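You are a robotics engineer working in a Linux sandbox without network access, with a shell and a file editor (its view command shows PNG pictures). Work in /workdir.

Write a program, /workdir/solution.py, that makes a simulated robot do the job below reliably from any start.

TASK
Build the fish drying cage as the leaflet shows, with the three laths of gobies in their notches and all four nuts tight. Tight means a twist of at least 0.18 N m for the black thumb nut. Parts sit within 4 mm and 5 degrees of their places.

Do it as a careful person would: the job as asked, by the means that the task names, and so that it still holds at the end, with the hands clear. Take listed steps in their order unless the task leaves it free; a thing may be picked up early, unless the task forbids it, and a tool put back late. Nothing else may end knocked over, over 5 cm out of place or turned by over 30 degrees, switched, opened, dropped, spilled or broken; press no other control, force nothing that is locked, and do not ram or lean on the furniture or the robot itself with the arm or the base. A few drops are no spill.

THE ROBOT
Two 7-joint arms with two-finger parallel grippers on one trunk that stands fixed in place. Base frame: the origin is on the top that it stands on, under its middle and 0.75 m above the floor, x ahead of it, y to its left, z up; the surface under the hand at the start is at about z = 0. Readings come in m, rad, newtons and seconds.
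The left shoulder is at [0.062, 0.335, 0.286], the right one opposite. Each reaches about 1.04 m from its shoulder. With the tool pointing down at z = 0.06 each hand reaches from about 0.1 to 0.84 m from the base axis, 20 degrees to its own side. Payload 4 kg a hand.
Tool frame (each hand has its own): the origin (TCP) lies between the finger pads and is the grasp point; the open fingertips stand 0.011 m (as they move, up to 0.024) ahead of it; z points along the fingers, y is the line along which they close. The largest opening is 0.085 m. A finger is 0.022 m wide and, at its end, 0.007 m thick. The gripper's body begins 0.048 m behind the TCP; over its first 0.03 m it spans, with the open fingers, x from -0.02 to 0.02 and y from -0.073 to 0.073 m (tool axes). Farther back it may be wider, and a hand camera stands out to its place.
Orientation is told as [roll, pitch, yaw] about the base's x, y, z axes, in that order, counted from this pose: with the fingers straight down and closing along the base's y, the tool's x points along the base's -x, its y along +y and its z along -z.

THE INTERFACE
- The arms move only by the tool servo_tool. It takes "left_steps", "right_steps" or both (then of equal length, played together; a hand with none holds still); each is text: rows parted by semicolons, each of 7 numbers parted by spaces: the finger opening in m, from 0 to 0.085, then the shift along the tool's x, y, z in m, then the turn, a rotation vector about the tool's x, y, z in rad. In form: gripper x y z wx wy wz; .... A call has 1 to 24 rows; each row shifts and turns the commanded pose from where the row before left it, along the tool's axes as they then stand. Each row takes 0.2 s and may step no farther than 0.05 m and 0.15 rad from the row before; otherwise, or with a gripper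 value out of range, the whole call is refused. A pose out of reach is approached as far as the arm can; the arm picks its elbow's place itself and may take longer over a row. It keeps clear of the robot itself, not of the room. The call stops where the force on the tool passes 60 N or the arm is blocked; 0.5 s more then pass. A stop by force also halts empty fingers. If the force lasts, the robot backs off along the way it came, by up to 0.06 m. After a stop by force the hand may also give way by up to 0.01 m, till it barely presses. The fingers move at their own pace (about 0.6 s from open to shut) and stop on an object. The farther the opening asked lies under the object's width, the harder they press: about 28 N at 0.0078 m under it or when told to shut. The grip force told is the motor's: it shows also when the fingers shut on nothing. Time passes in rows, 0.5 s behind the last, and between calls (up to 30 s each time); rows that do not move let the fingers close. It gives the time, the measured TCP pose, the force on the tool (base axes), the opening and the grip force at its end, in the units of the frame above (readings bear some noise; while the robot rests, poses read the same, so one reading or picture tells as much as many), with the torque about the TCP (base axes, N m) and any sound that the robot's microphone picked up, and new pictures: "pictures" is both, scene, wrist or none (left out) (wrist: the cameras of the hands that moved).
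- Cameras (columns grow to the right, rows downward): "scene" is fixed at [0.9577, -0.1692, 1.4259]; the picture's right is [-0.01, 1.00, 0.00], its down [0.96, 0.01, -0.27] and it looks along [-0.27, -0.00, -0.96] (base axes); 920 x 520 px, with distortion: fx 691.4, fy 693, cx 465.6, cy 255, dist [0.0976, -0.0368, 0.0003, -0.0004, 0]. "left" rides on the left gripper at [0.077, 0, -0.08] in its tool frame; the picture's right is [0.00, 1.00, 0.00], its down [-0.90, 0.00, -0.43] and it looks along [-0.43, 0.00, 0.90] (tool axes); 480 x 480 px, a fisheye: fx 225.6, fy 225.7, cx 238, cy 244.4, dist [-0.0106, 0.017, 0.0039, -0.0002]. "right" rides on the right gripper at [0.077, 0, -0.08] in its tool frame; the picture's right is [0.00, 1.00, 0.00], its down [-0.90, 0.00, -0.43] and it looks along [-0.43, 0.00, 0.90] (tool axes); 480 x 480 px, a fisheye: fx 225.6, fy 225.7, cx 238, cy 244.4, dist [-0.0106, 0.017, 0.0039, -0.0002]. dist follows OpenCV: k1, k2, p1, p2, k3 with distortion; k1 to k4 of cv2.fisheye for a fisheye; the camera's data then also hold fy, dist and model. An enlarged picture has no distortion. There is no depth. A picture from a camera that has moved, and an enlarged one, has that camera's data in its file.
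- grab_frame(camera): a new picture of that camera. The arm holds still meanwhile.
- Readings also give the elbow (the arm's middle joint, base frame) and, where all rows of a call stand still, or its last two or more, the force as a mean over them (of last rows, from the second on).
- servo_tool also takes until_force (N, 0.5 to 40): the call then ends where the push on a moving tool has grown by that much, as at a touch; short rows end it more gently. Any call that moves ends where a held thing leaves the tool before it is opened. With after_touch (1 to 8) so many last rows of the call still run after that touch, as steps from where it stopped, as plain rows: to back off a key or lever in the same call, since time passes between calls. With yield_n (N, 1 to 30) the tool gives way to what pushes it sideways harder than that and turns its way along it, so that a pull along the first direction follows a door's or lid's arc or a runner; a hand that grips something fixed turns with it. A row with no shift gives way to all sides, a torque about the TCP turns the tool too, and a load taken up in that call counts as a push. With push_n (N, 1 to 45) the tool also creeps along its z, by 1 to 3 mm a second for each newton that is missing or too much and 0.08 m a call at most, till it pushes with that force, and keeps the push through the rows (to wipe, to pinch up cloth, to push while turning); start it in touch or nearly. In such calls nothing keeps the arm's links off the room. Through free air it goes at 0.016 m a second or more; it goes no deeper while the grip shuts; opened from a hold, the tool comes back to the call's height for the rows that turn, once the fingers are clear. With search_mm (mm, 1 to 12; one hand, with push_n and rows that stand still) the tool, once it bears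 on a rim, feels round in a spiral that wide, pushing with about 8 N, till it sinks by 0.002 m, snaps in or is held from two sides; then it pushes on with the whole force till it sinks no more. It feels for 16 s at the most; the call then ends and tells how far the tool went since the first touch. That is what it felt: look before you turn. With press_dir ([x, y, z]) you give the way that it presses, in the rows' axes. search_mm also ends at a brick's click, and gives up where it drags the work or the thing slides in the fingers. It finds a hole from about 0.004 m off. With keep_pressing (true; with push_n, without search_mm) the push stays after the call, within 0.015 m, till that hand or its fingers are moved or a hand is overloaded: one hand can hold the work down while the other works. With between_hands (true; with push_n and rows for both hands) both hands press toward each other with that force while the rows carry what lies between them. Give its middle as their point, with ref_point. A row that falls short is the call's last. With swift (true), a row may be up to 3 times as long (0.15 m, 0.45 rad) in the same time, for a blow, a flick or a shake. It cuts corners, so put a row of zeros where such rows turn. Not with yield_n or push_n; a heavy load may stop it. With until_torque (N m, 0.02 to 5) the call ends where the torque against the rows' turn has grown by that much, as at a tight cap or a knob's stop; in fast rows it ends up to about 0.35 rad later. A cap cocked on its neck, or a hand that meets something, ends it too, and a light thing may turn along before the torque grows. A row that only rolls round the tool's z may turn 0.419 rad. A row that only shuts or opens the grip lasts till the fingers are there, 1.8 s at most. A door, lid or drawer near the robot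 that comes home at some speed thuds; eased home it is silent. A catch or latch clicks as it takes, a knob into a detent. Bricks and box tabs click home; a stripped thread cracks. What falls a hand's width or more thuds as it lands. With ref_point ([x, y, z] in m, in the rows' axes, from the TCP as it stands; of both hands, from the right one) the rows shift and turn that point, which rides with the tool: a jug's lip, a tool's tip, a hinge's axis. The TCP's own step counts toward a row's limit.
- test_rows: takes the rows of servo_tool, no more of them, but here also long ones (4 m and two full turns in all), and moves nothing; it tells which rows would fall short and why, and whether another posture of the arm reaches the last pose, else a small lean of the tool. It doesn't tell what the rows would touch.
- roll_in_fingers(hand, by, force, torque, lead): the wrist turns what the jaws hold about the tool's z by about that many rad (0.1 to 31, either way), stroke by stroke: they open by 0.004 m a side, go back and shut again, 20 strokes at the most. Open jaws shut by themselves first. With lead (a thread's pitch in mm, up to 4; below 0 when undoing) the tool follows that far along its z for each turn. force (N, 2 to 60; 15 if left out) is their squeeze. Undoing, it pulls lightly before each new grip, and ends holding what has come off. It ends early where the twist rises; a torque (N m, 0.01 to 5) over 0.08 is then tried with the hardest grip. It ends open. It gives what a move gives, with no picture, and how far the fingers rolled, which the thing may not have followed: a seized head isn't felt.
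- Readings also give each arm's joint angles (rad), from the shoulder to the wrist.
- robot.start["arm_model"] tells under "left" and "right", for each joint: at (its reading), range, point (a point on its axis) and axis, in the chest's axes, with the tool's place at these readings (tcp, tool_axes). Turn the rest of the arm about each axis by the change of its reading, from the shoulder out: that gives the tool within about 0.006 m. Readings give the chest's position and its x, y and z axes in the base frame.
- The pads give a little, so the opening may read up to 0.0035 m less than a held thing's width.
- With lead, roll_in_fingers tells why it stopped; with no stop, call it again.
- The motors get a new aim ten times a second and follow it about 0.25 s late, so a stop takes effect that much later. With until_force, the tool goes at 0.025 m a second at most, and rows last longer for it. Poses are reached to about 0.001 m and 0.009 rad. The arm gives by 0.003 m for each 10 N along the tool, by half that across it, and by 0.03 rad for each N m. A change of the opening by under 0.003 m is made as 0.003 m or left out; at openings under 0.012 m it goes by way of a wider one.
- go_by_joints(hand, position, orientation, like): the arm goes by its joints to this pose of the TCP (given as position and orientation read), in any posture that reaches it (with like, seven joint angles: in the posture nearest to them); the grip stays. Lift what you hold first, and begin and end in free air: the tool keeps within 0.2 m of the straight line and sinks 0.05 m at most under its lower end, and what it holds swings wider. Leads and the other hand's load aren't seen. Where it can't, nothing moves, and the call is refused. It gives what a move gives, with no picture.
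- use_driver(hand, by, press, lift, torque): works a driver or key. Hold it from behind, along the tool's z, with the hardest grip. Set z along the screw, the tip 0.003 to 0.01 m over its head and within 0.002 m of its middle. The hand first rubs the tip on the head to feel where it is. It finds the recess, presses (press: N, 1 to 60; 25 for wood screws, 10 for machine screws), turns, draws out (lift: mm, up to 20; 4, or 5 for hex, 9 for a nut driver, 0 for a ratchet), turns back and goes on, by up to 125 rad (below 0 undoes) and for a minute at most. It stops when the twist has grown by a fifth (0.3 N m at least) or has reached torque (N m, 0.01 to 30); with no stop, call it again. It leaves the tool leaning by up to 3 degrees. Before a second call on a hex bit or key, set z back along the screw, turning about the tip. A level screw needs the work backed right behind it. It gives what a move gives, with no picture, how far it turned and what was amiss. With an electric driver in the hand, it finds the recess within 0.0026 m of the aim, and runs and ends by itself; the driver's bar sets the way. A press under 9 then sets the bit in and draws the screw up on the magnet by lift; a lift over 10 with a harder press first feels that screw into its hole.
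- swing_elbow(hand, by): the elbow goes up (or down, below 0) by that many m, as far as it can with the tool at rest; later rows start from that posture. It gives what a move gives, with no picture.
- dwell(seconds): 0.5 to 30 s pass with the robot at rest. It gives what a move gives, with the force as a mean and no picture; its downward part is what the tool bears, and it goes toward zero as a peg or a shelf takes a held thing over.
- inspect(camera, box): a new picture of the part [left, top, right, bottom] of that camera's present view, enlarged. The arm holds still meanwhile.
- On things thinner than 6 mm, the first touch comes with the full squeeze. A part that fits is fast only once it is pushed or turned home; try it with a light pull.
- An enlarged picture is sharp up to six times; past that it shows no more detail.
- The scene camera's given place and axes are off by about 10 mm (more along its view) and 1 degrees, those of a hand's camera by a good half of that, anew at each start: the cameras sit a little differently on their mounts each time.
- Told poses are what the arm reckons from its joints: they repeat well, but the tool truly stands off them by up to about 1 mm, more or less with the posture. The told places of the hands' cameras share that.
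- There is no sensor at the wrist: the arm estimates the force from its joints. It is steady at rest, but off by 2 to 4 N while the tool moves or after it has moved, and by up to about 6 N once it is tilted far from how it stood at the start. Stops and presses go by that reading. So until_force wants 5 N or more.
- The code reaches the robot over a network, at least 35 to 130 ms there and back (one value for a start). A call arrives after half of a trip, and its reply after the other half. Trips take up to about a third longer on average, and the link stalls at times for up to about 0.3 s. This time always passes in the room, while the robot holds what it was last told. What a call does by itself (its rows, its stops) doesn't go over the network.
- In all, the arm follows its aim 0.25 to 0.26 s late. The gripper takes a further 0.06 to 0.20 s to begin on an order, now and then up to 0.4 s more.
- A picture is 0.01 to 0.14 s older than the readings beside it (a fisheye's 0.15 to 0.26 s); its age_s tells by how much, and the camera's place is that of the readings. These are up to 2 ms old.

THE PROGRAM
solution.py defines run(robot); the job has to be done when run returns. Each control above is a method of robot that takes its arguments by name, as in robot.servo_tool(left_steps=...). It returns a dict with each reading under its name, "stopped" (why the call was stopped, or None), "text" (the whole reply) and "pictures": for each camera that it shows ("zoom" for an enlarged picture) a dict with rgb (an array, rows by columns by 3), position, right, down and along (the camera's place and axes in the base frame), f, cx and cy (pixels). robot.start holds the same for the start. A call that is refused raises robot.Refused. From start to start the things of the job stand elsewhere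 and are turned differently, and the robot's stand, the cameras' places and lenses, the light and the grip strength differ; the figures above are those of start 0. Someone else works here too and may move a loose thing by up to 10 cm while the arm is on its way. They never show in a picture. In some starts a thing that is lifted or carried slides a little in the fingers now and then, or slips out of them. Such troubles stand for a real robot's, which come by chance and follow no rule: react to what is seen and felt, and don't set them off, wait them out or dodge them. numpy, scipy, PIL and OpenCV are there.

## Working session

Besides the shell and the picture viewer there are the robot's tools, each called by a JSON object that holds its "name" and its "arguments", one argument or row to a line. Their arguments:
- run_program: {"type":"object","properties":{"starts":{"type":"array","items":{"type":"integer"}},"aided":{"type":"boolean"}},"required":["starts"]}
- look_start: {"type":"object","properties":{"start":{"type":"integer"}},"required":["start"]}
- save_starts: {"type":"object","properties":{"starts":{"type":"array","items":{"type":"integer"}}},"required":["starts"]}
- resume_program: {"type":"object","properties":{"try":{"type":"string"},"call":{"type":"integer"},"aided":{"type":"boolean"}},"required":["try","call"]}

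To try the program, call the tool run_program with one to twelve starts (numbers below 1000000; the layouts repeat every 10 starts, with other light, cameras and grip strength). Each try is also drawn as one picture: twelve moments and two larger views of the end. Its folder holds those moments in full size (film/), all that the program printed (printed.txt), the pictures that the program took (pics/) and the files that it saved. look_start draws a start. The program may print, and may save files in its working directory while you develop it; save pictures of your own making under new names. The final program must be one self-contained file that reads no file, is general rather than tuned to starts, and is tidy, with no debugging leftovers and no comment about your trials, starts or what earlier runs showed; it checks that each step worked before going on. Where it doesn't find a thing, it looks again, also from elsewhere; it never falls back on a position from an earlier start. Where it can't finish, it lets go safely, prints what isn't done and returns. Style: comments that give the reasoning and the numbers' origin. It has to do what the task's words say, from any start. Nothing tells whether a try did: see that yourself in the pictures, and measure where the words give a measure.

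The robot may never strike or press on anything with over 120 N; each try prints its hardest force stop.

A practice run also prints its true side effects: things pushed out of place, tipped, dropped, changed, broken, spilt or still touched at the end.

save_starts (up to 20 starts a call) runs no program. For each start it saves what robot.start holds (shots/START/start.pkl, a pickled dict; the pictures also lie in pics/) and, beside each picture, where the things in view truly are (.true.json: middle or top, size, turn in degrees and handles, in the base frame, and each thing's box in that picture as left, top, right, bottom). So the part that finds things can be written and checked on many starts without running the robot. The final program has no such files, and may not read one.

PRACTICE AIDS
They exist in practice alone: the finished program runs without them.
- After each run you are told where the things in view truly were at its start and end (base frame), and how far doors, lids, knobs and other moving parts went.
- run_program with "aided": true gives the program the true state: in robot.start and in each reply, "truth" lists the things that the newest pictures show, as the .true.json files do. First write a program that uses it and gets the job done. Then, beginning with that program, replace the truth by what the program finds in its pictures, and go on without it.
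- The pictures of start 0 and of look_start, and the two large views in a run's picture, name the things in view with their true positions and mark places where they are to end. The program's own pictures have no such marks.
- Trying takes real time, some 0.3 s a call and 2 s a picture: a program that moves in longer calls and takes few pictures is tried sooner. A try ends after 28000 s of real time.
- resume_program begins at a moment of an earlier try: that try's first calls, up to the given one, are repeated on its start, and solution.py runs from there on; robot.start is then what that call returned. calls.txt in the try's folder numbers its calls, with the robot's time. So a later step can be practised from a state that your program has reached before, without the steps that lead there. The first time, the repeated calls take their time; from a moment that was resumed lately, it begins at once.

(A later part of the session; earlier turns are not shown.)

View /tmp/a.png

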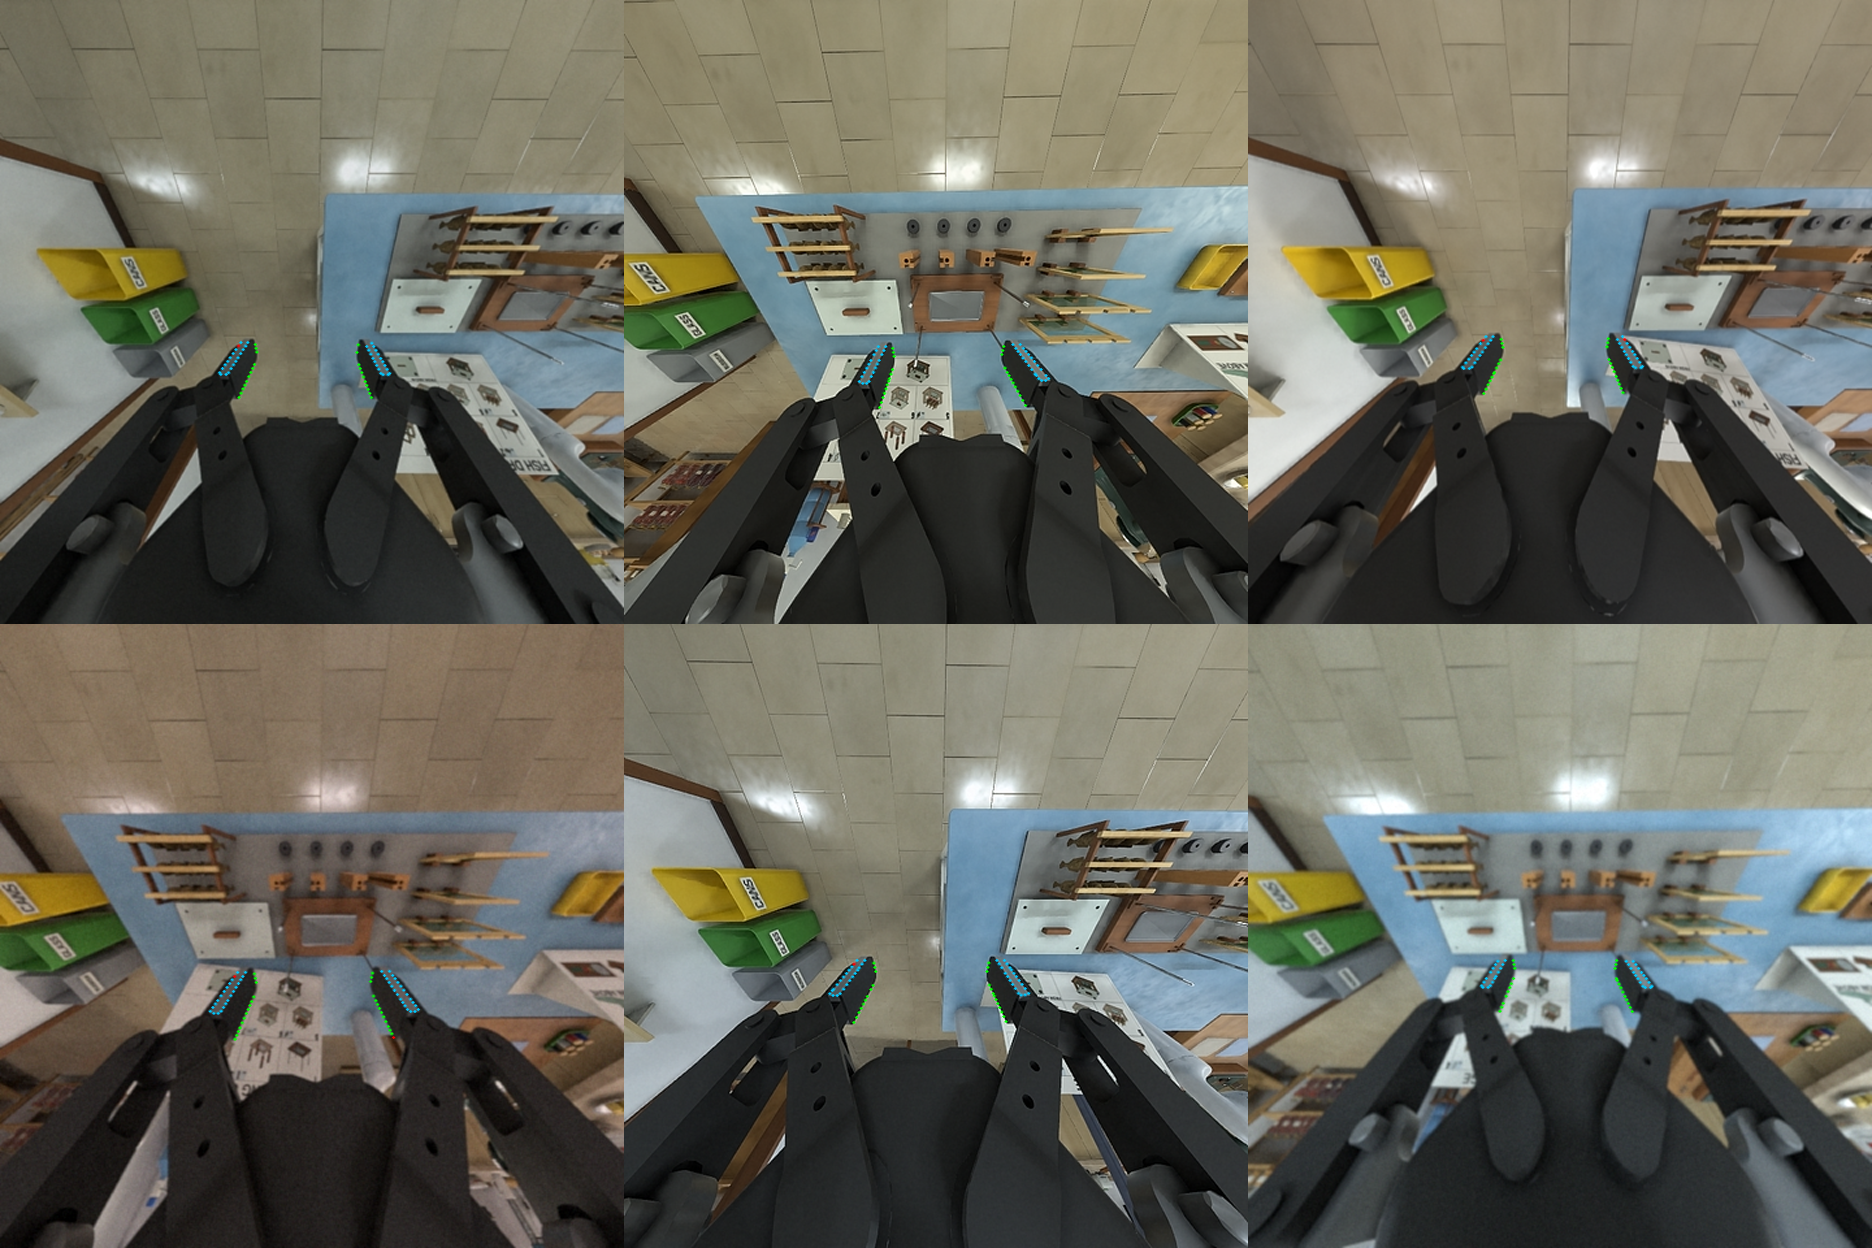

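```bash
cd /workdir && ls && ls src dev && cat build.sh && cat src/10_head.py src/20_shapes.py
```

```text
build.sh
dev
pics
runs
shots
solution.py
src
start0
dev:
base0.py
cam.py
dims.json
exp_survey.py
g0.py
hook.py
kin.py
m2.py
m3.py
m4.py
m5.py
m6.py
m7.py
m8.py
measure.py
mont.py
replay.py
sol.py
t1.py

src:
10_head.py
20_shapes.py
30_vision.py
50_arms.py
#!/bin/bash
# usage: build.sh [dev/experiment.py]   (no argument: the clean program)
cd /workdir
cat src/*.py > dev/sol.py
if [ -n "$1" ]; then cat src/*.py dev/hook.py "$@" > solution.py; else cat src/*.py > solution.py; fi
python3 -c "import ast;ast.parse(open('/workdir/solution.py').read())" && wc -l solution.py
"""Builds the fish drying cage with two arms, guided by the hand cameras."""
import itertools

import cv2
import numpy as np
from scipy.ndimage import gaussian_filter1d, maximum_filter1d
from scipy.spatial.transform import Rotation

MM = 1e-3
PI = np.pi


# ---------------------------------------------------------------- rigid motions (4 x 4 matrices)

def frame(position=(0, 0, 0), axes=None):
    T = np.eye(4)
    T[:3, 3] = position
    if axes is not None:
        T[:3, :3] = axes
    return T


def shift(x=0.0, y=0.0, z=0.0):
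    return frame((x, y, z))


def turn(x=0.0, y=0.0, z=0.0):
    return frame(axes=Rotation.from_rotvec([x, y, z]).as_matrix())


def twist(v):
    """A shift (first three numbers) and a rotation vector (last three) as one motion."""
    return shift(*v[:3]) @ turn(*v[3:])


def untwist(T):
    return np.r_[T[:3, 3], Rotation.from_matrix(T[:3, :3]).as_rotvec()]


def inverse(T):
    return frame(-T[:3, :3].T @ T[:3, 3], T[:3, :3].T)


def apply(T, points):
    return np.asarray(points) @ T[:3, :3].T + T[:3, 3]


def unit(v):
    return v / (np.linalg.norm(v, axis=-1, keepdims=True) + 1e-12)


def wrap(angle):
    return (angle + PI) % (2 * PI) - PI


def heading(T):
    """The direction of a frame's x axis seen from above."""
    return np.arctan2(T[1, 0], T[0, 0])


DOWN = turn(y=PI)  # the tool's axes at orientation [0, 0, 0]: fingers straight down


def looking_down(x, y, z, yaw):
    return shift(x, y, z) @ turn(z=yaw) @ DOWN


# ---------------------------------------------------------------- the kit's parts
# Sizes are in mm, measured by triangulation in enlarged pictures of the parts. A part's origin is the
# middle of the face that it rests on, its x runs along its length and its z points up.

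class Shape:
    """Edges that a picture can show (sampled every mm), and boxes that hide or block what is behind them."""

    def __init__(self):
        self.boxes, self.rows = [], []

    def edge(self, points, tangent, face_a, face_b, radius):
        """An edge between two faces (given by their outward normals), rounded with a radius."""
        count = len(points)
        columns = [np.broadcast_to(v, (count, 3)) for v in (points, tangent, face_a, face_b)]
        self.rows.append(np.c_[(*columns, np.full(count, radius), np.full(count, len(self.rows)), np.arange(count))])

    def line(self, start, end, face_a, face_b, radius):
        length = np.linalg.norm(end - start)
        along = np.arange(0.8 + radius, length - 0.8 - radius, 1.0)[:, None]
        self.edge(start + along * (end - start) / length, (end - start) / length, face_a, face_b, radius)

    def ring(self, centre, diameter, hole=False, radius=0.0, up=1):
        angle = np.linspace(0, 2 * PI, max(20, int(PI * diameter)), endpoint=False)
        out = np.c_[np.cos(angle), np.sin(angle), 0 * angle]
        self.edge(centre + out * diameter / 2, np.cross([0, 0, 1], out), [0, 0, up], -out if hole else out, radius)

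    def rod(self, x, y, low, high, diameter):
        """A round bar has no faces: it is an edge rounded with its own radius, once for each flank."""
        for way in (1, -1):
            self.edge([(x, y, z) for z in np.arange(low, high)], [0, 0, way], [0, 0, 0], [0, 0, 0], diameter / 2)

    def prism(self, outline, low, high, radius=0.4, axes=(0, 1, 2), hole=False, foot=True):
        """An outline (anticlockwise, in the first two of the axes) drawn out along the third axis."""
        def point(a, b, c):
            return np.array([a, b, c], float)[np.argsort(axes)]

        corners = np.array(outline, float)
        sides = unit(np.roll(corners, -1, 0) - corners)
        sign = -1 if hole else 1
        normals = [point(sign * s[1], -sign * s[0], 0) for s in sides]
        for i, (a, b) in enumerate(zip(corners, np.roll(corners, -1, 0))):
            self.line(point(*a, high), point(*b, high), point(0, 0, 1), normals[i], radius)
            if foot:
                self.line(point(*a, low), point(*b, low), point(0, 0, -1), normals[i], radius)
            if sign * (sides[i - 1, 0] * sides[i, 1] - sides[i - 1, 1] * sides[i, 0]) > 0:
                self.line(point(*a, low), point(*a, high), normals[i - 1], normals[i], radius)

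    def box(self, a, b):
        self.boxes.append([np.minimum(a, b), np.maximum(a, b)])

    def block(self, length, width, low, high, radius=0.4, foot=True):
        x, y = length / 2, width / 2
        self.box((-x, -y, low), (x, y, high))
        self.prism([(-x, -y), (x, -y), (x, y), (-x, y)], low, high, radius, foot=foot)

    def finish(self):
        table = np.vstack(self.rows) if self.rows else np.zeros((0, 15))
        self.points, self.radius = table[:, 0:3] * MM, table[:, 12] * MM
        self.tangent, self.face_a, self.face_b = table[:, 3:6], table[:, 6:9], table[:, 9:12]
        self.edge_id, self.rank = table[:, 13].astype(int), table[:, 14].astype(int)
        self.boxes = np.array(self.boxes, float) * MM
        low, high = self.boxes[:, 0].min(0), self.boxes[:, 1].max(0)
        self.corners = np.array(list(itertools.product(*zip(low, high))))
        self.middle, self.reach = (low + high) / 2, np.linalg.norm(high - low) / 2
        return self


CORNERS = [(100, 65), (-100, 65), (-100, -65), (100, -65)]  # the rods, from the base's middle
BOARD, ROD_TIP = 20, 158  # the base's thickness, and how far the rods stand above it
POST_HEIGHT, PANEL_HEIGHT, ROOF_THICKNESS, NUT_HEIGHT = 135, 133, 8, 16
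NOTCHES, NOTCH_WIDTH, NOTCH_DEPTH = (55, 0, -55), 10.6, 9
RACK_HEIGHT = 107  # the laths' rack above the mat


def base_shape():
    """Its origin is the middle of the board's top, which the cage stands on."""
    s = Shape()
    s.block(244, 174, -BOARD, 0, radius=1.5)
    for x, y in CORNERS:
        # Near the board the steel mirrors the wood and shows no edge.
        s.rod(x, y, 25, ROD_TIP - 3, 6)
        s.box((x - 2.2, y - 2.2, 0), (x + 2.2, y + 2.2, ROD_TIP))
    return s.finish()


def post_shape():
    """24 mm square with a 7.4 mm bore; the grooves, 7.4 mm wide and 6 mm deep, face +x and +y."""
    s = Shape()
    a, g, d, h = 12, 3.7, 6, POST_HEIGHT
    s.prism([(-a, -a), (a, -a), (a, -g), (d, -g), (d, g), (a, g), (a, a), (g, a), (g, d), (-g, d), (-g, a), (-a, a)], 0, h)
    s.ring((0, 0, h), 7.4, hole=True)
    s.ring((0, 0, 0), 7.4, hole=True, up=-1)
    for low, high in (((-a, -a), (d, d)), ((d, -a), (a, -g)), ((-a, d), (-g, a)), ((g, g), (a, a))):
        s.box((*low, 0), (*high, h))
    return s.finish()


def panel_shape(length, notches):
    """A frame of 16 mm bars, 6 mm thick; a long panel's top bar is higher by the depth of its notches."""
    s = Shape()
    a, h, bar, t = length / 2, PANEL_HEIGHT, 16, 3
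    floor = h - NOTCH_DEPTH if notches else h
    steps = [a] + [x + way * NOTCH_WIDTH / 2 for x in notches for way in (1, -1)] + [-a]
    top = [(a, h)]
    for right, left in zip(steps[1:-1:2], steps[2:-1:2]):
        top += [(right, h), (right, floor), (left, floor), (left, h)]
    s.prism([(-a, 0), (a, 0), *top, (-a, h)], -t, t, axes=(0, 2, 1))
    s.prism([(bar - a, bar), (a - bar, bar), (a - bar, floor - bar), (bar - a, floor - bar)], -t, t, axes=(0, 2, 1), hole=True)
    for right, left in zip(steps[::2], steps[1::2]):
        s.box((left, -t, floor - bar), (right, t, h))
    for low, high in (((-a, floor - bar), (a, floor)), ((-a, 0), (a, bar)), ((-a, 0), (bar - a, floor)), ((a - bar, 0), (a, floor))):
        s.box((low[0], -t, low[1]), (high[0], t, high[1]))
    s.box((-a, -0.5, 0), (a, 0.5, floor))  # the gauze: edges behind it are not trusted
    return s.finish()


def lath_shape():
    """An 8 mm square bar; a shorter one under it fits between the long panels and carries four fish."""
    s = Shape()
    s.prism([(-60, -7), (60, -7), (60, 0), (73.8, 0), (73.8, 8), (-73.8, 8), (-73.8, 0), (-60, 0)], -4, 4, axes=(0, 2, 1))
    s.box((-74, -4, 0), (74, 4, 8))
    s.box((-60, -4, -7), (60, 4, 0))
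    for x in (-42, -15, 15, 42):
        s.box((x - 6, -11, -98), (x + 6, 11, -15))
    return s.finish()


def roof_shape():
    s = Shape()
    s.block(244, 174, 0, ROOF_THICKNESS, radius=0.1)
    s.block(69, 15.6, ROOF_THICKNESS, 33, radius=2.5, foot=False)
    for x, y in CORNERS:
        s.ring((x, y, ROOF_THICKNESS), 9, hole=True)
    return s.finish()


def nut_shape():
    s = Shape()
    for z, up in ((NUT_HEIGHT, 1), (0, -1)):
        s.ring((0, 0, z), 28, radius=1.0, up=up)
        s.ring((0, 0, z), 6.4, hole=True, up=up)
    for x, y in ((13, 5), (10, 10), (5, 13)):
        s.box((-x, -y, 0), (x, y, NUT_HEIGHT))
    return s.finish()


def rack_shape():
    """Two rails on four legs; its origin lies between the rails' tops."""
    s = Shape()
    for x in (-66, 66):
        s.box((x - 5, -64, -8), (x + 5, 64, 0))
        for y in (-58, 58):
            s.box((x - 5, y - 5, -RACK_HEIGHT), (x + 5, y + 5, 0))
    return s.finish()


def stand_shape():
    """The four blocks that keep a waiting panel upright."""
    s = Shape()
    for x, y in itertools.product((-35, 35), (-9.5, 9.5)):
        s.box((x - 7, y - 5, 0), (x + 7, y + 5, 30))
    return s.finish()


def fingertip(opening):
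    """How far the tips stand ahead of the TCP: they swing on 57 mm links, from 11 mm (open) to 24 mm."""
    return min(24 * MM, np.sqrt(0.057 ** 2 - (opening / 2 - 4.8 * MM) ** 2) - 31.8 * MM)


def gripper_shape(opening):
    """The hand in its tool frame. Only the wide-open pads get edges: there they always stand alike."""
    s = Shape()
    d, tip = opening / 2 / MM, fingertip(opening) / MM
    for way in (1, -1):
        s.box((-11.5, way * (d - 0.3), tip - 38), (11.5, way * (d + 7.5), tip + 0.5))
        s.box((-8, way * (d + 7), tip - 38), (8, way * (d + 12), tip - 5))
        s.box((-20, way * max(d - 7, 1), tip - 60), (20, way * (d + 33), tip - 36))
        s.box((-20, way * max(d / 2 - 6, 1), -85), (20, way * (d / 2 + 50), tip - 50))
        if d > 42:
            # The pad's face is 22 by 37.3 mm with 5 mm corners; a pale strip runs 1.4 to 6.5 mm behind it.
            x, y, z = np.eye(3)
            s.line(-11 * x + way * d * y - 26 * z, -11 * x + way * d * y + 6 * z, -x, -way * y, 0)
            s.line(-6 * x + way * d * y + 11 * z, 6 * x + way * d * y + 11 * z, z, -way * y, 0)
            s.line(11 * x + way * (d + 1.4) * y - 26 * z, 11 * x + way * (d + 1.4) * y + 5 * z, x, x, 0)
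            s.line(11 * x + way * (d + 6.5) * y - 26 * z, 11 * x + way * (d + 6.5) * y + 5 * z, x, x, 0)
            s.line(11 * x + way * (d + 1.4) * y - 26.3 * z, 11 * x + way * (d + 6.5) * y - 26.3 * z, x, x, 0)
    s.box((-22, -40, -80), (22, 40, -47))
    s.box((-45, -45, -320), (45, 45, -80))
    return s.finish()


SHAPES = {"base": base_shape(), "post": post_shape(), "short panel": panel_shape(116, ()),
          "long panel": panel_shape(186, NOTCHES), "lath": lath_shape(), "roof": roof_shape(),
          "nut": nut_shape(), "rack": rack_shape(), "stand": stand_shape()}


class Body:
    """A thing with a pose in its parent's frame: a hand or the base, or (None) the robot's base frame."""

    def __init__(self, kind, pose, parent=None, shape=None):
        self.kind, self.pose, self.parent = kind, pose, parent
        self.shape = shape or SHAPES.get(kind)

    def chain(self, view=None):
        """The frames from the robot's base to this one; with a view, the hands as they stood for it."""
        link = view.hands.get(self, self) if view else self
        return (self.parent.chain(view) if self.parent else []) + [link]

    def place(self, view=None):
        T = np.eye(4)
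        for link in self.chain(view):
            T = T @ link.pose
        return T

    def attach(self, parent):
        T = self.place()
        self.parent, self.pose = parent, inverse(parent.place()) @ T if parent else T
```

```bash
cd /workdir && cat src/30_vision.py src/50_arms.py
```

```text
# ---------------------------------------------------------------- pictures, and fitting shapes to them

# A hand camera's told place in its tool frame (task sheet; 0.445 rad is its tilt toward the fingers).
TOLD_MOUNT = shift(0.077, 0, -0.0797) @ turn(y=-0.4448) @ turn(z=PI / 2)


def camera_frame(picture):
    axes = np.array([picture["right"], picture["down"], picture["along"]], float).T
    return frame(picture["position"], Rotation.from_matrix(axes).as_matrix())


class View:
    """One picture, the camera that took it and where the hands stood at the time."""

    def __init__(self, picture, camera, hands):
        self.rgb = np.asarray(picture["rgb"])[..., :3].astype(np.float32)
        self.camera, self.hands = camera, hands
        self.focal = np.array([picture["f"], picture.get("fy", picture["f"])])
        self.centre = np.array([picture["cx"], picture["cy"]])
        self.fisheye = picture["dist"] if picture.get("model") == "fisheye" else None

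    def eye(self):
        return self.camera.place(self)

    def project(self, points):
        """Pixels of points given in the base frame."""
        x, y, z = apply(inverse(self.eye()), np.atleast_2d(points)).T
        if self.fisheye is None:
            scale = 1 / np.maximum(z, 1e-6)
        else:
            r = np.hypot(x, y) + 1e-12
            angle = np.arctan2(r, z)
            scale = angle * np.polyval([*self.fisheye[::-1], 1], angle ** 2) / r
        return self.centre + self.focal * np.c_[x, y] * scale[:, None]

    def inside(self, pixels, margin=5):
        height, width = self.rgb.shape[:2]
        ok = ((pixels > margin) & (pixels < (width - 1 - margin, height - 1 - margin))).all(1)
        if self.fisheye is not None:  # the lens lights a circle a little wider than the picture
            ok &= np.linalg.norm(pixels - self.centre, axis=1) < 0.51 * width - margin
        return ok

    def colours(self, pixels):
        pixels = pixels.astype(np.float32)
        return cv2.remap(self.rgb, pixels[..., 0], pixels[..., 1], cv2.INTER_LINEAR, borderMode=cv2.BORDER_REPLICATE)

    def hidden(self, points, bodies):
        """Which points have a box of one of the bodies between them and the camera."""
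        eye = self.eye()[:3, 3]
        covered = np.zeros(len(points), bool)
        length = np.linalg.norm(points - eye, axis=1)
        for body in bodies:
            shape, to_body = body.chain(self)[-1].shape, inverse(body.place(self))
            start, lens = apply(to_body, points), apply(to_body, eye)
            ray = unit(lens - start) + 1e-9
            near = np.flatnonzero(~covered & (np.linalg.norm(np.cross(shape.middle - start, ray), axis=1) < shape.reach))
            # The boxes are shrunk by 0.4 mm, so that a body does not hide its own edges.
            a = (shape.boxes[:, 0] + 0.4 * MM - start[near, None]) / ray[near, None]
            b = (shape.boxes[:, 1] - 0.4 * MM - start[near, None]) / ray[near, None]
            enter, leave = np.minimum(a, b).max(2), np.maximum(a, b).min(2)
            covered[near] = ((enter < leave) & (leave > 0.8 * MM) & (enter < length[near, None])).any(1)
        return covered


class Contour:
    """The visible edge points of one body in one view, and the picture's edge strength across each."""

    STEP = 0.5  # pixels between the readings across an edge

    def __init__(self, view, body, blockers):
        self.view, self.body = view, body
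        shape, T, eye = body.chain(view)[-1].shape, body.place(view), view.eye()[:3, 3]
        core = shape.points - shape.radius[:, None] * (shape.face_a + shape.face_b)
        sight = unit(apply(inverse(T), eye) - core)
        facing = np.c_[(shape.face_a * sight).sum(1), (shape.face_b * sight).sum(1)]
        # A rounded edge shows where the line of sight grazes it or, with both faces in view, in its middle.
        middle, grazed = unit(shape.face_a + shape.face_b), unit(np.cross(shape.tangent, sight))
        grazed[(grazed * middle).sum(1) < 0] *= -1
        crease = facing.min(1) > 0
        points = apply(T, core + shape.radius[:, None] * np.where(crease[:, None], middle, grazed))
        pixels = view.project(points)
        along = (view.project(points + 0.1 * MM * shape.tangent @ T[:3, :3].T) - pixels) * 10
        stride = np.ceil(3 / (np.linalg.norm(along, axis=1) + 0.01))  # one point in 3 pixels is enough
        keep = np.flatnonzero(((facing.max(1) > 0.05) | ~middle.any(1)) & view.inside(pixels) & (shape.rank % stride == 0))
        keep = keep[~view.hidden(points[keep], blockers)]
        self.points, self.pixels, self.crease = points[keep], pixels[keep], crease[keep]
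        self.along = unit(along[keep])
        self.across = np.c_[self.along[:, 1], -self.along[:, 0]]
        # How many pixels an edge moves across itself for each metre that it moves along x, y and z.
        self.gain = np.array([((view.project(self.points + 0.1 * MM * axis) - self.pixels) * self.across).sum(1)
                              for axis in np.eye(3)]).T / (0.1 * MM)
        self.scale = np.linalg.norm(self.gain, axis=1)
        # The points of one edge share their error (shading, blur), so an edge counts as 8 points at most;
        # a crease between two faces of one colour is less sure than an outline.
        crowd = np.bincount(shape.edge_id[keep], minlength=1)[shape.edge_id[keep]]
        self.weight = np.minimum(1, 8 / np.maximum(crowd, 1)) * np.where(self.crease, 0.3, 1.0)

    def __len__(self):
        return len(self.points)

    def strength(self, span):
        """Offsets across the edges (pixels), and the colour gradient there (grey levels a pixel)."""
        offsets = np.arange(-np.ceil(span) - 3, np.ceil(span) + 3.1, self.STEP)
        track = self.pixels[:, None] + offsets[:, None] * self.across[:, None]
        colours = sum(self.view.colours(track + k * self.along[:, None]) for k in (-2, -1, 0, 1, 2)) / 5
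        gradient = gaussian_filter1d(colours, 0.9 / self.STEP, axis=1, order=1, mode="nearest") / self.STEP
        return offsets, np.linalg.norm(gradient, axis=2)

    def nearest_edges(self, doubt):
        """For each point the likeliest edge within about doubt (m): its offset in pixels and its strength."""
        spread = np.clip(doubt * self.scale, 0.9, 25)
        offsets, g = self.strength(2.5 * spread.max())
        before, here, after = g[:, 2:-4], g[:, 3:-3], g[:, 4:-2]
        odds = (here >= before) * (here > after) * np.sqrt(here) * np.exp(-0.5 * (offsets[3:-3] / spread[:, None]) ** 2)
        i, j = np.arange(len(g)), odds.argmax(1)
        bend = np.minimum(before[i, j] - 2 * here[i, j] + after[i, j], -1e-6)
        offset = offsets[3:-3][j] + self.STEP * 0.5 * (before[i, j] - after[i, j]) / bend
        return offset, here[i, j] * (odds[i, j] > 0.05)

    def sensitivity(self, link):
        """Pixels across each edge for a small shift and turn of one frame, along and about its own axes."""
        for owner, sign in ((self.body, 1), (self.view.camera, -1)):
            T = np.eye(4)
            for part in owner.chain(self.view):
                T = T @ part.pose
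                if part is link:
                    yield sign * np.c_[self.gain @ T[:3, :3], np.cross(self.points - T[:3, 3], self.gain) @ T[:3, :3]]

    def jacobian(self, links):
        return np.hstack([sum(self.sensitivity(link), np.zeros((len(self), 6))) for link in links])


FAINT = 2.5  # grey levels a pixel; grain and soft shadows stay below this


def contours(views, bodies, blockers):
    found = (Contour(view, body, blockers) for view in views for body in bodies)
    return [c for c in found if len(c) > 3]


def fit(views, bodies, freedom, blockers, doubts=(1.0, 0.5, 0.3)):
    """Moves frames until the bodies' edges lie on the pictures' edges.

    freedom gives for each frame how far it may be off (mm and mrad, along and about its own axes); doubts
    (mm) is how far from their expected place edges are sought, round by round.
    """
    links = list(freedom)
    first = [link.pose for link in links]
    stiffness = 1 / (np.concatenate([freedom[link] for link in links]) * MM + 1e-7) ** 2
    for doubt in doubts:
        rows = []
        for c in contours(views, bodies, blockers):
            offset, strength = c.nearest_edges(doubt * MM)
            # An edge is good to half a pixel and a shape to 0.15 mm.
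            error = np.hypot(0.5, max(0.15, 0.3 * doubt) * MM * c.scale)
            weight = c.weight * np.clip(strength / FAINT - 1, 0, 1)
            rows.append(np.c_[c.jacobian(links) / error[:, None], offset / error, weight])
        if not rows:
            return
        table = np.vstack(rows)
        J, offset, weight = table[:, :-2], table[:, -2], table[:, -1]
        moved = np.concatenate([untwist(inverse(a) @ link.pose) for a, link in zip(first, links)])
        step = np.zeros(len(moved))
        for tolerance in (3, 2, 1.5, 1, 1, 1):  # reweighting lets wrong matches drop out
            w = weight / (1 + ((offset - J @ step) / tolerance) ** 2)
            step = np.linalg.solve(J.T @ (w[:, None] * J) + np.diag(stiffness), J.T @ (w * offset) - stiffness * moved)
        for link, part in zip(links, step.reshape(-1, 6)):
            link.pose = link.pose @ twist(part)


def sweep(views, bodies, link, spans, blockers, step=0.7):
    """Tries a whole grid of poses of one frame and takes the best: it can't be caught by a nearby wrong edge.

    spans (mm and mrad) bound the grid, and step (mm) is about how far the edges move from one try to the next.
    """
    found = contours(views, bodies, blockers)
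    if not found:
        return
    J = np.vstack([c.jacobian([link]) for c in found])
    scale = np.concatenate([c.scale for c in found])
    weight = np.concatenate([np.sqrt(c.weight) for c in found])
    spans = np.array(spans) * MM
    travel = spans * np.percentile(np.abs(J) / scale[:, None], 85, axis=0)
    counts = np.minimum(np.ceil(travel / (step * MM)), 16).astype(int)
    grid = np.array(list(itertools.product(*(np.arange(-n, n + 1) * s / max(n, 1) for n, s in zip(counts, spans)))))
    reach = min((np.abs(J) @ spans).max(), 150)
    tables = []
    for c in found:
        g = np.clip(c.strength(reach)[1] / FAINT - 1, 0, 3) / 3
        g = maximum_filter1d(g, max(1, int(step * MM * np.median(c.scale) / c.STEP)), axis=1)
        tables.append(g - gaussian_filter1d(g, 4 * MM * np.median(c.scale) / c.STEP, axis=1))  # no gain from clutter
    table = np.vstack(tables)
    some = np.arange(0, len(J), int(np.ceil(len(J) / 600)))
    middle, scores = table.shape[1] // 2, []
    for chunk in np.array_split(grid, len(grid) // 2000 + 1):
        index = np.clip(np.rint(chunk @ J[some].T / Contour.STEP) + middle, 0, 2 * middle).astype(int)
        scores.append(table[some, index] @ weight[some])
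    link.pose = link.pose @ twist(grid[np.concatenate(scores).argmax()])


def agreement(views, body, blockers):
    """The share of a body's visible outline that has an edge within 0.5 mm (or 1 pixel), and its point count."""
    hits = total = count = 0
    for c in contours(views, [body], blockers):
        offset, strength = c.nearest_edges(0.3 * MM)
        weight = np.sqrt(c.weight)
        hits += weight @ ((np.abs(offset) < np.maximum(1.0, 0.5 * MM * c.scale)) & (strength > FAINT))
        total += weight.sum()
        count += len(c)
    return hits / max(total, 1e-9), count


# ---------------------------------------------------------------- arms

# Elbow up, forearm and upper arm in one upright plane, the wrist's roll in the middle of its range. With the
# fingers down that is at a yaw of 180 degrees, with the camera on the far side.
POSTURE = np.array([0, 0.5, 0, 1.4, 0, 1.3, 0])
WIDE = 0.085


class Hand(Body):
    """A gripper: its measured pose, the pose it was last sent to, its camera and its arm's kinematics."""

    def __init__(self, name, start):
        super().__init__("hand", np.eye(4), shape=gripper_shape(WIDE))
        self.name, self.side, self.grip = name, 1 if name == "left" else -1, WIDE
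        self.camera = Body("camera", TOLD_MOUNT.copy(), self)
        model, chest = start["arm_model"][name], frame(start["chest position"], np.array(start["chest axes"]).T)
        self.zero, self.limits = np.array(model["at"]), np.array(model["range"])
        self.pivots, self.axes = apply(chest, model["point"]), unit(np.array(model["axis"]) @ chest[:3, :3].T)
        self.tool_at_zero = chest @ frame(model["tcp"], np.array(model["tool_axes"]).T)
        self.shoulder = self.pivots[1]
        self.update(start)
        self.aim = self.pose

    def update(self, reply):
        def reading(key):
            return np.array(reply[f"{self.name}_{key}"], float)

        self.pose = frame(reading("position"), Rotation.from_euler("xyz", reading("orientation")).as_matrix()) @ DOWN
        self.force, self.moment, self.joints = reading("force"), reading("moment"), reading("joint angles")
        self.opening, self.squeeze = float(reading("opening")), float(reading("gripper_force"))
        self.shape = gripper_shape(self.opening)

    def posture_for(self, target):
        """Joint angles near POSTURE that put the tool at a pose, or None if it is out of reach."""
        q = POSTURE.copy()
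        bearing = np.arctan2(*(target[:2, 3] - self.shoulder[:2])[::-1])
        q[0], q[6] = -self.side * bearing, -self.side * wrap(heading(target) - bearing)
        # The elbow keeps 0.3 rad from straight, where the arm could no longer correct outward.
        low, high = self.limits[:, 0] + (0.1, 0.1, 0.1, 0.27, 0.1, 0.06, 0.35), self.limits[:, 1] - (0.1, 0.1, 0.1, 0.1, 0.1, 0.06, 0.35)
        for _ in range(40):
            T, points, axes = np.eye(4), [], []
            for pivot, axis, angle in zip(self.pivots, self.axes, q - self.zero):
                points.append(apply(T, pivot))
                axes.append(T[:3, :3] @ axis)
                T = T @ shift(*pivot) @ turn(*(axis * angle)) @ shift(*-pivot)
            T = T @ self.tool_at_zero
            miss = np.r_[target[:3, 3] - T[:3, 3], 0.3 * Rotation.from_matrix(target[:3, :3] @ T[:3, :3].T).as_rotvec()]
            if np.linalg.norm(miss) < 0.5 * MM:
                return q
            J = np.c_[np.cross(axes, T[:3, 3] - np.array(points)), 0.3 * np.array(axes)].T
            step = J.T @ np.linalg.solve(J @ J.T + 2e-4 * np.eye(6), miss)
            q = np.clip(q + step * min(1, 0.4 / np.abs(step).max()), low, high)
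        return None

    def poses_along(self, targets, stride):
        """The pose after each row on straight lines through the targets, easing in and out of every leg."""
        poses, here = [], self.aim
        for target in targets:
            # The yaw is counted so that the wrist never rolls through the end of its range.
            yaws = [wrap(heading(T) - b) + b for T in (here, target) for b in [np.arctan2(*(T[:2, 3] - self.shoulder[:2])[::-1])]]
            leans = [turn(z=-yaw) @ frame(axes=T[:3, :3]) for yaw, T in zip(yaws, (here, target))]
            lean = untwist(inverse(leans[0]) @ leans[1])[3:]
            way = target[:3, 3] - here[:3, 3]
            rows = max(np.linalg.norm(way) / stride, (abs(yaws[1] - yaws[0]) + np.linalg.norm(lean)) / 0.145, 1e-3)
            speed = np.ones(int(np.ceil(rows))) if rows <= 2 else np.r_[0.5, np.ones(int(np.ceil(rows)) - 1), 0.5]
            for s in np.cumsum(speed) / speed.sum():
                poses.append(shift(*(here[:3, 3] + s * way)) @ turn(z=yaws[0] + s * (yaws[1] - yaws[0])) @ leans[0] @ turn(*(s * lean)))
            here = target
        return poses

    def steps(self, poses):
        """servo_tool's text for these poses; the last of them becomes the aim."""
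        rows = []
        for pose in poses:
            rows.append(" ".join(f"{v:.6f}" for v in (self.grip, *untwist(inverse(self.aim) @ pose))))
            self.aim = pose
        return "; ".join(rows)


class Rig:
    """The robot's calls, with the hands' state kept up to date."""

    def __init__(self, robot):
        self.robot = robot
        self.hands = [Hand(name, robot.start) for name in ("left", "right")]
        self.lenses = {hand: robot.start["pictures"][hand.name] for hand in self.hands}
        self.standing = {}

    def other(self, hand):
        return self.hands[hand is self.hands[0]]

    def call(self, control, **arguments):
        reply = getattr(self.robot, control)(**arguments)
        for hand in self.hands:
            if f"{hand.name}_position" in reply:
                hand.update(reply)
                self.standing.pop(hand, None)
        return reply

    def play(self, paths, **options):
        """Runs the hands through their poses together. Returns why they were stopped, or None."""
        count = max(map(len, paths.values()))
        for first in range(0, count, 24):
            steps = {f"{hand.name}_steps": hand.steps((poses + poses[-1:] * count)[first:min(first + 24, count)])
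                     for hand, poses in paths.items()}
            stopped = self.call("servo_tool", **steps, **options)["stopped"]
            if stopped:
                for hand in paths:
                    hand.aim = hand.pose
                return stopped
        return None

    def move(self, hand, *targets, stride=0.045, rest=0, **options):
        """Straight lines through the targets; rest adds rows in which the arm comes to a standstill."""
        poses = hand.poses_along(targets, stride)
        return self.play({hand: poses + poses[-1:] * rest}, **options)

    def view(self, hand, picture):
        # Joint readings come in steps of 0.1 degree; the camera's told place gives the tool's pose more finely.
        if hand not in self.standing:
            hand.pose = camera_frame(picture) @ inverse(TOLD_MOUNT)
        for each in self.hands:
            self.standing.setdefault(each, Body("hand", each.pose, shape=each.shape))
        return View(picture, hand.camera, dict(self.standing))

    def look(self, hand):
        return self.view(hand, self.call("grab_frame", camera=hand.name)["pictures"][hand.name])

    def zoom(self, hand, points, margin=6 * MM):
        """An enlarged picture of these points with a margin round them; None if they are out of sight."""
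        whole = View(self.lenses[hand], hand.camera, {})
        points = np.atleast_2d(points)
        pixels = whole.project(points)
        pixels = pixels[whole.inside(pixels, 0)]
        if not len(pixels):
            return None
        low, high = pixels.min(0), pixels.max(0)
        distance = np.linalg.norm(points - whole.eye()[:3, 3], axis=1).min()
        half = np.clip((high - low).max() / 2 + whole.focal[0] * margin / distance, 35, 150)
        size = whole.rgb.shape[0]
        middle = np.clip((low + high) / 2, half, size - half)
        box = [int(v) for v in np.r_[middle - half, middle + half]]
        return self.view(hand, self.call("inspect", camera=hand.name, box=box)["pictures"]["zoom"])
```

```bash
cd /workdir && cat dev/hook.py dev/exp_survey.py dev/replay.py dev/t1.py dev/mont.py
```

```text
# ======================= development hook (not part of the final program)
import pickle as _pickle, time as _time, traceback as _tb
class _Logged:
    def __init__(s, robot):
        s._r = robot; s.start = robot.start; s.Refused = robot.Refused; s.log = [("start", {}, s._strip(robot.start))]; s.t0=_time.time(); s.spent={}
    def _strip(s, r):
        r = dict(r)
        if r.get("pictures"):
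            r["pictures"] = {c: dict(p, rgb=cv2.imencode(".png", np.asarray(p["rgb"]))[1]) for c, p in r["pictures"].items()}
        return r
    def __getattr__(s, name):
        f = getattr(s._r, name)
        def g(**k):
            t=_time.time()
            try: r = f(**k)
            except s.Refused as e:
                s.log.append((name, k, {"refused": str(e)})); print("REFUSED", name, e); raise
            s.spent[name]=s.spent.get(name,0)+_time.time()-t
            s.log.append((name, k, s._strip(r))); return r
        return g
def _wrap(fn):
    def run(robot):
        L = _Logged(robot)
        try: fn(L)
        except Exception: print(_tb.format_exc())
        finally:
            _pickle.dump(L.log, open("log.pkl", "wb"))
            print("real s", round(_time.time()-L.t0), "cpu", round(_time.process_time()), {k:round(v) for k,v in L.spent.items()}, "calls", len(L.log))
    return run
def _survey(robot):
    rig = Rig(robot)
    L,R = rig.hands
    rig.play({h: h.poses_along([frame((*h.aim[:2,3],0.36),h.aim[:3,:3])],0.045) for h in rig.hands})
    S=[(0.56,0.46,0),(0.44,0.40,1),(0.47,0.22,-1),(0.56,0.13,0)]
    def pose(h,s): return looking_down(s[0],h.side*s[1],0.33,PI+h.side*s[2]*PI/2)
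    for h in rig.hands:
        p=looking_down(0.52,h.side*0.33,0.36,PI)
        rig.call("go_by_joints",hand=h.name,position=p[:3,3].tolist(),orientation=[0,0,PI],like=POSTURE.tolist()); h.aim=p
    for k in range(4):
        print(rig.play({h:h.poses_along([pose(h,s)],0.045)+[pose(h,s)]*2 for h,s in ((L,S[k]),(R,S[3-k]))}), L.joints, R.joints)
        for h in rig.hands:
            rig.look(h)
            if k in (0,3): rig.zoom(h,apply(h.pose,[(x,y,z) for x in (-.011,.011) for y in (-.05,.05) for z in (-.027,.011)]),12*MM)
run=_wrap(_survey)
"""dev: load logs, replay them, draw overlays"""
import sys, pickle, importlib, cv2, numpy as np, glob
sys.path.insert(0,'/workdir/dev')
def load_log(run):
    log=pickle.load(open(f'/workdir/runs/{run}/log.pkl','rb'))
    return log
def unpack(r):
    r=dict(r)
    if r.get("pictures"): r["pictures"]={c:dict(p,rgb=cv2.imdecode(p["rgb"],1)) for c,p in r["pictures"].items()}
    return r
class End(BaseException): pass
class Replay:
    class Refused(Exception): pass
    def __init__(s,run,stop=None):
        s.log=load_log(run); s.start=unpack(s.log[0][2]); s.i=0; s.stop=stop
    def __getattr__(s,name):
        def g(**k):
            s.i+=1
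            if s.i>=len(s.log) or (s.stop and s.i>s.stop): raise End(f"end at {s.i}")
            n,kk,r=s.log[s.i]
            if n!=name: raise End(f"diverged at {s.i}: {name} vs {n}")
            if "refused" in r: raise s.Refused(r["refused"])
            return unpack(r)
        return g
def views_of(S,run,stop=None):
    """all views of a log, with a rig"""
    log=load_log(run); rp=Replay(run); rig=S.Rig(rp); V=[]
    for n,k,r in log[1:stop]:
        if "refused" in r: rp.i+=1; continue
        r=rig.call(n,**k)
        if n in("grab_frame","inspect") and k["camera"]!="scene":
            h=rig.hands[k["camera"]=="right"]; v=rig.view(h,list(r["pictures"].values())[0]); v.index=rp.i; V.append(v)
    return rig,V
def draw(S,view,bodies,blockers,up=1.5,label=""):
    im=cv2.resize(view.rgb.astype(np.uint8),None,fx=up,fy=up,interpolation=cv2.INTER_CUBIC)
    for c in S.contours([view],bodies,blockers):
        off,st=c.nearest_edges(0.3e-3); ok=(np.abs(off)<np.maximum(1,0.5e-3*c.scale))&(st>S.FAINT)
        for u,cr,o in zip(c.pixels,c.crease,ok):
            cv2.circle(im,tuple(int(a) for a in np.round(((u+.5)*up-.5)*16)),14,((0,255,0) if not cr else (0,200,255)) if o else (255,0,0),-1,cv2.LINE_AA,4)
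    cv2.putText(im,label,(4,16),0,.5,(255,0,255),1)
    return im
def sheet(ims,out,cols=3):
    ims=list(ims); h=max(i.shape[0] for i in ims); w=max(i.shape[1] for i in ims)
    ims=[np.pad(i,((0,h-i.shape[0]),(0,w-i.shape[1]),(0,0))) for i in ims]
    while len(ims)%cols: ims.append(ims[0]*0)
    cv2.imwrite(out,np.vstack([np.hstack(ims[i:i+cols]) for i in range(0,len(ims),cols)])[...,::-1])
from replay import *
import sol as S, time
np.set_printoptions(precision=2,suppress=True,linewidth=170)
ims=[]
for st in [0,1,2,3,4,5,6,27,8,9,13,14]:
    rig,V=views_of(S,f"008_start{st}")
    for h in rig.hands:
        t=time.time()
        mine=[v for v in V if v.camera is h.camera]; fe=[v for v in mine if v.fisheye is not None]; z=[v for v in mine if v.fisheye is None]
        S.sweep(fe,[h],h.camera,(14,14,14,0,0,0),[],step=1.0)
        a=S.untwist(S.inverse(S.TOLD_MOUNT)@h.camera.pose)*1e3
        S.fit(mine,[h],{h.camera:(6,6,6,15,15,15)},[],(1.5,1,0.7,0.5,0.3,0.3))
        print(st,h.name,a[:3],S.untwist(S.inverse(S.TOLD_MOUNT)@h.camera.pose)*1e3,np.round(S.agreement(z,h,[]),2),round(time.time()-t,1))
        if st in (0,3,5): ims.append(draw(S,z[0],[h],[],1.3))
sheet(ims,"/tmp/a.png")
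import sys
from PIL import Image, ImageDraw
def mont(files,out,cols=3,scale=1.0):
    ims=[Image.open(f).convert("RGB") for f in files]
    ims=[im.resize((int(im.width*scale),int(im.height*scale)),Image.LANCZOS) for im in ims]
    w=max(i.width for i in ims);h=max(i.height for i in ims)
    rows=(len(ims)+cols-1)//cols
    W=Image.new("RGB",(w*cols,h*rows))
    for k,(im,f) in enumerate(zip(ims,files)):
        ImageDraw.Draw(im).text((3,3),f.split("/")[-1],fill=(255,0,0))
        W.paste(im,((k%cols)*w,(k//cols)*h))
    W.save(out)
if __name__=="__main__":
    mont(sys.argv[4:],sys.argv[1],int(sys.argv[2]),float(sys.argv[3]))
```

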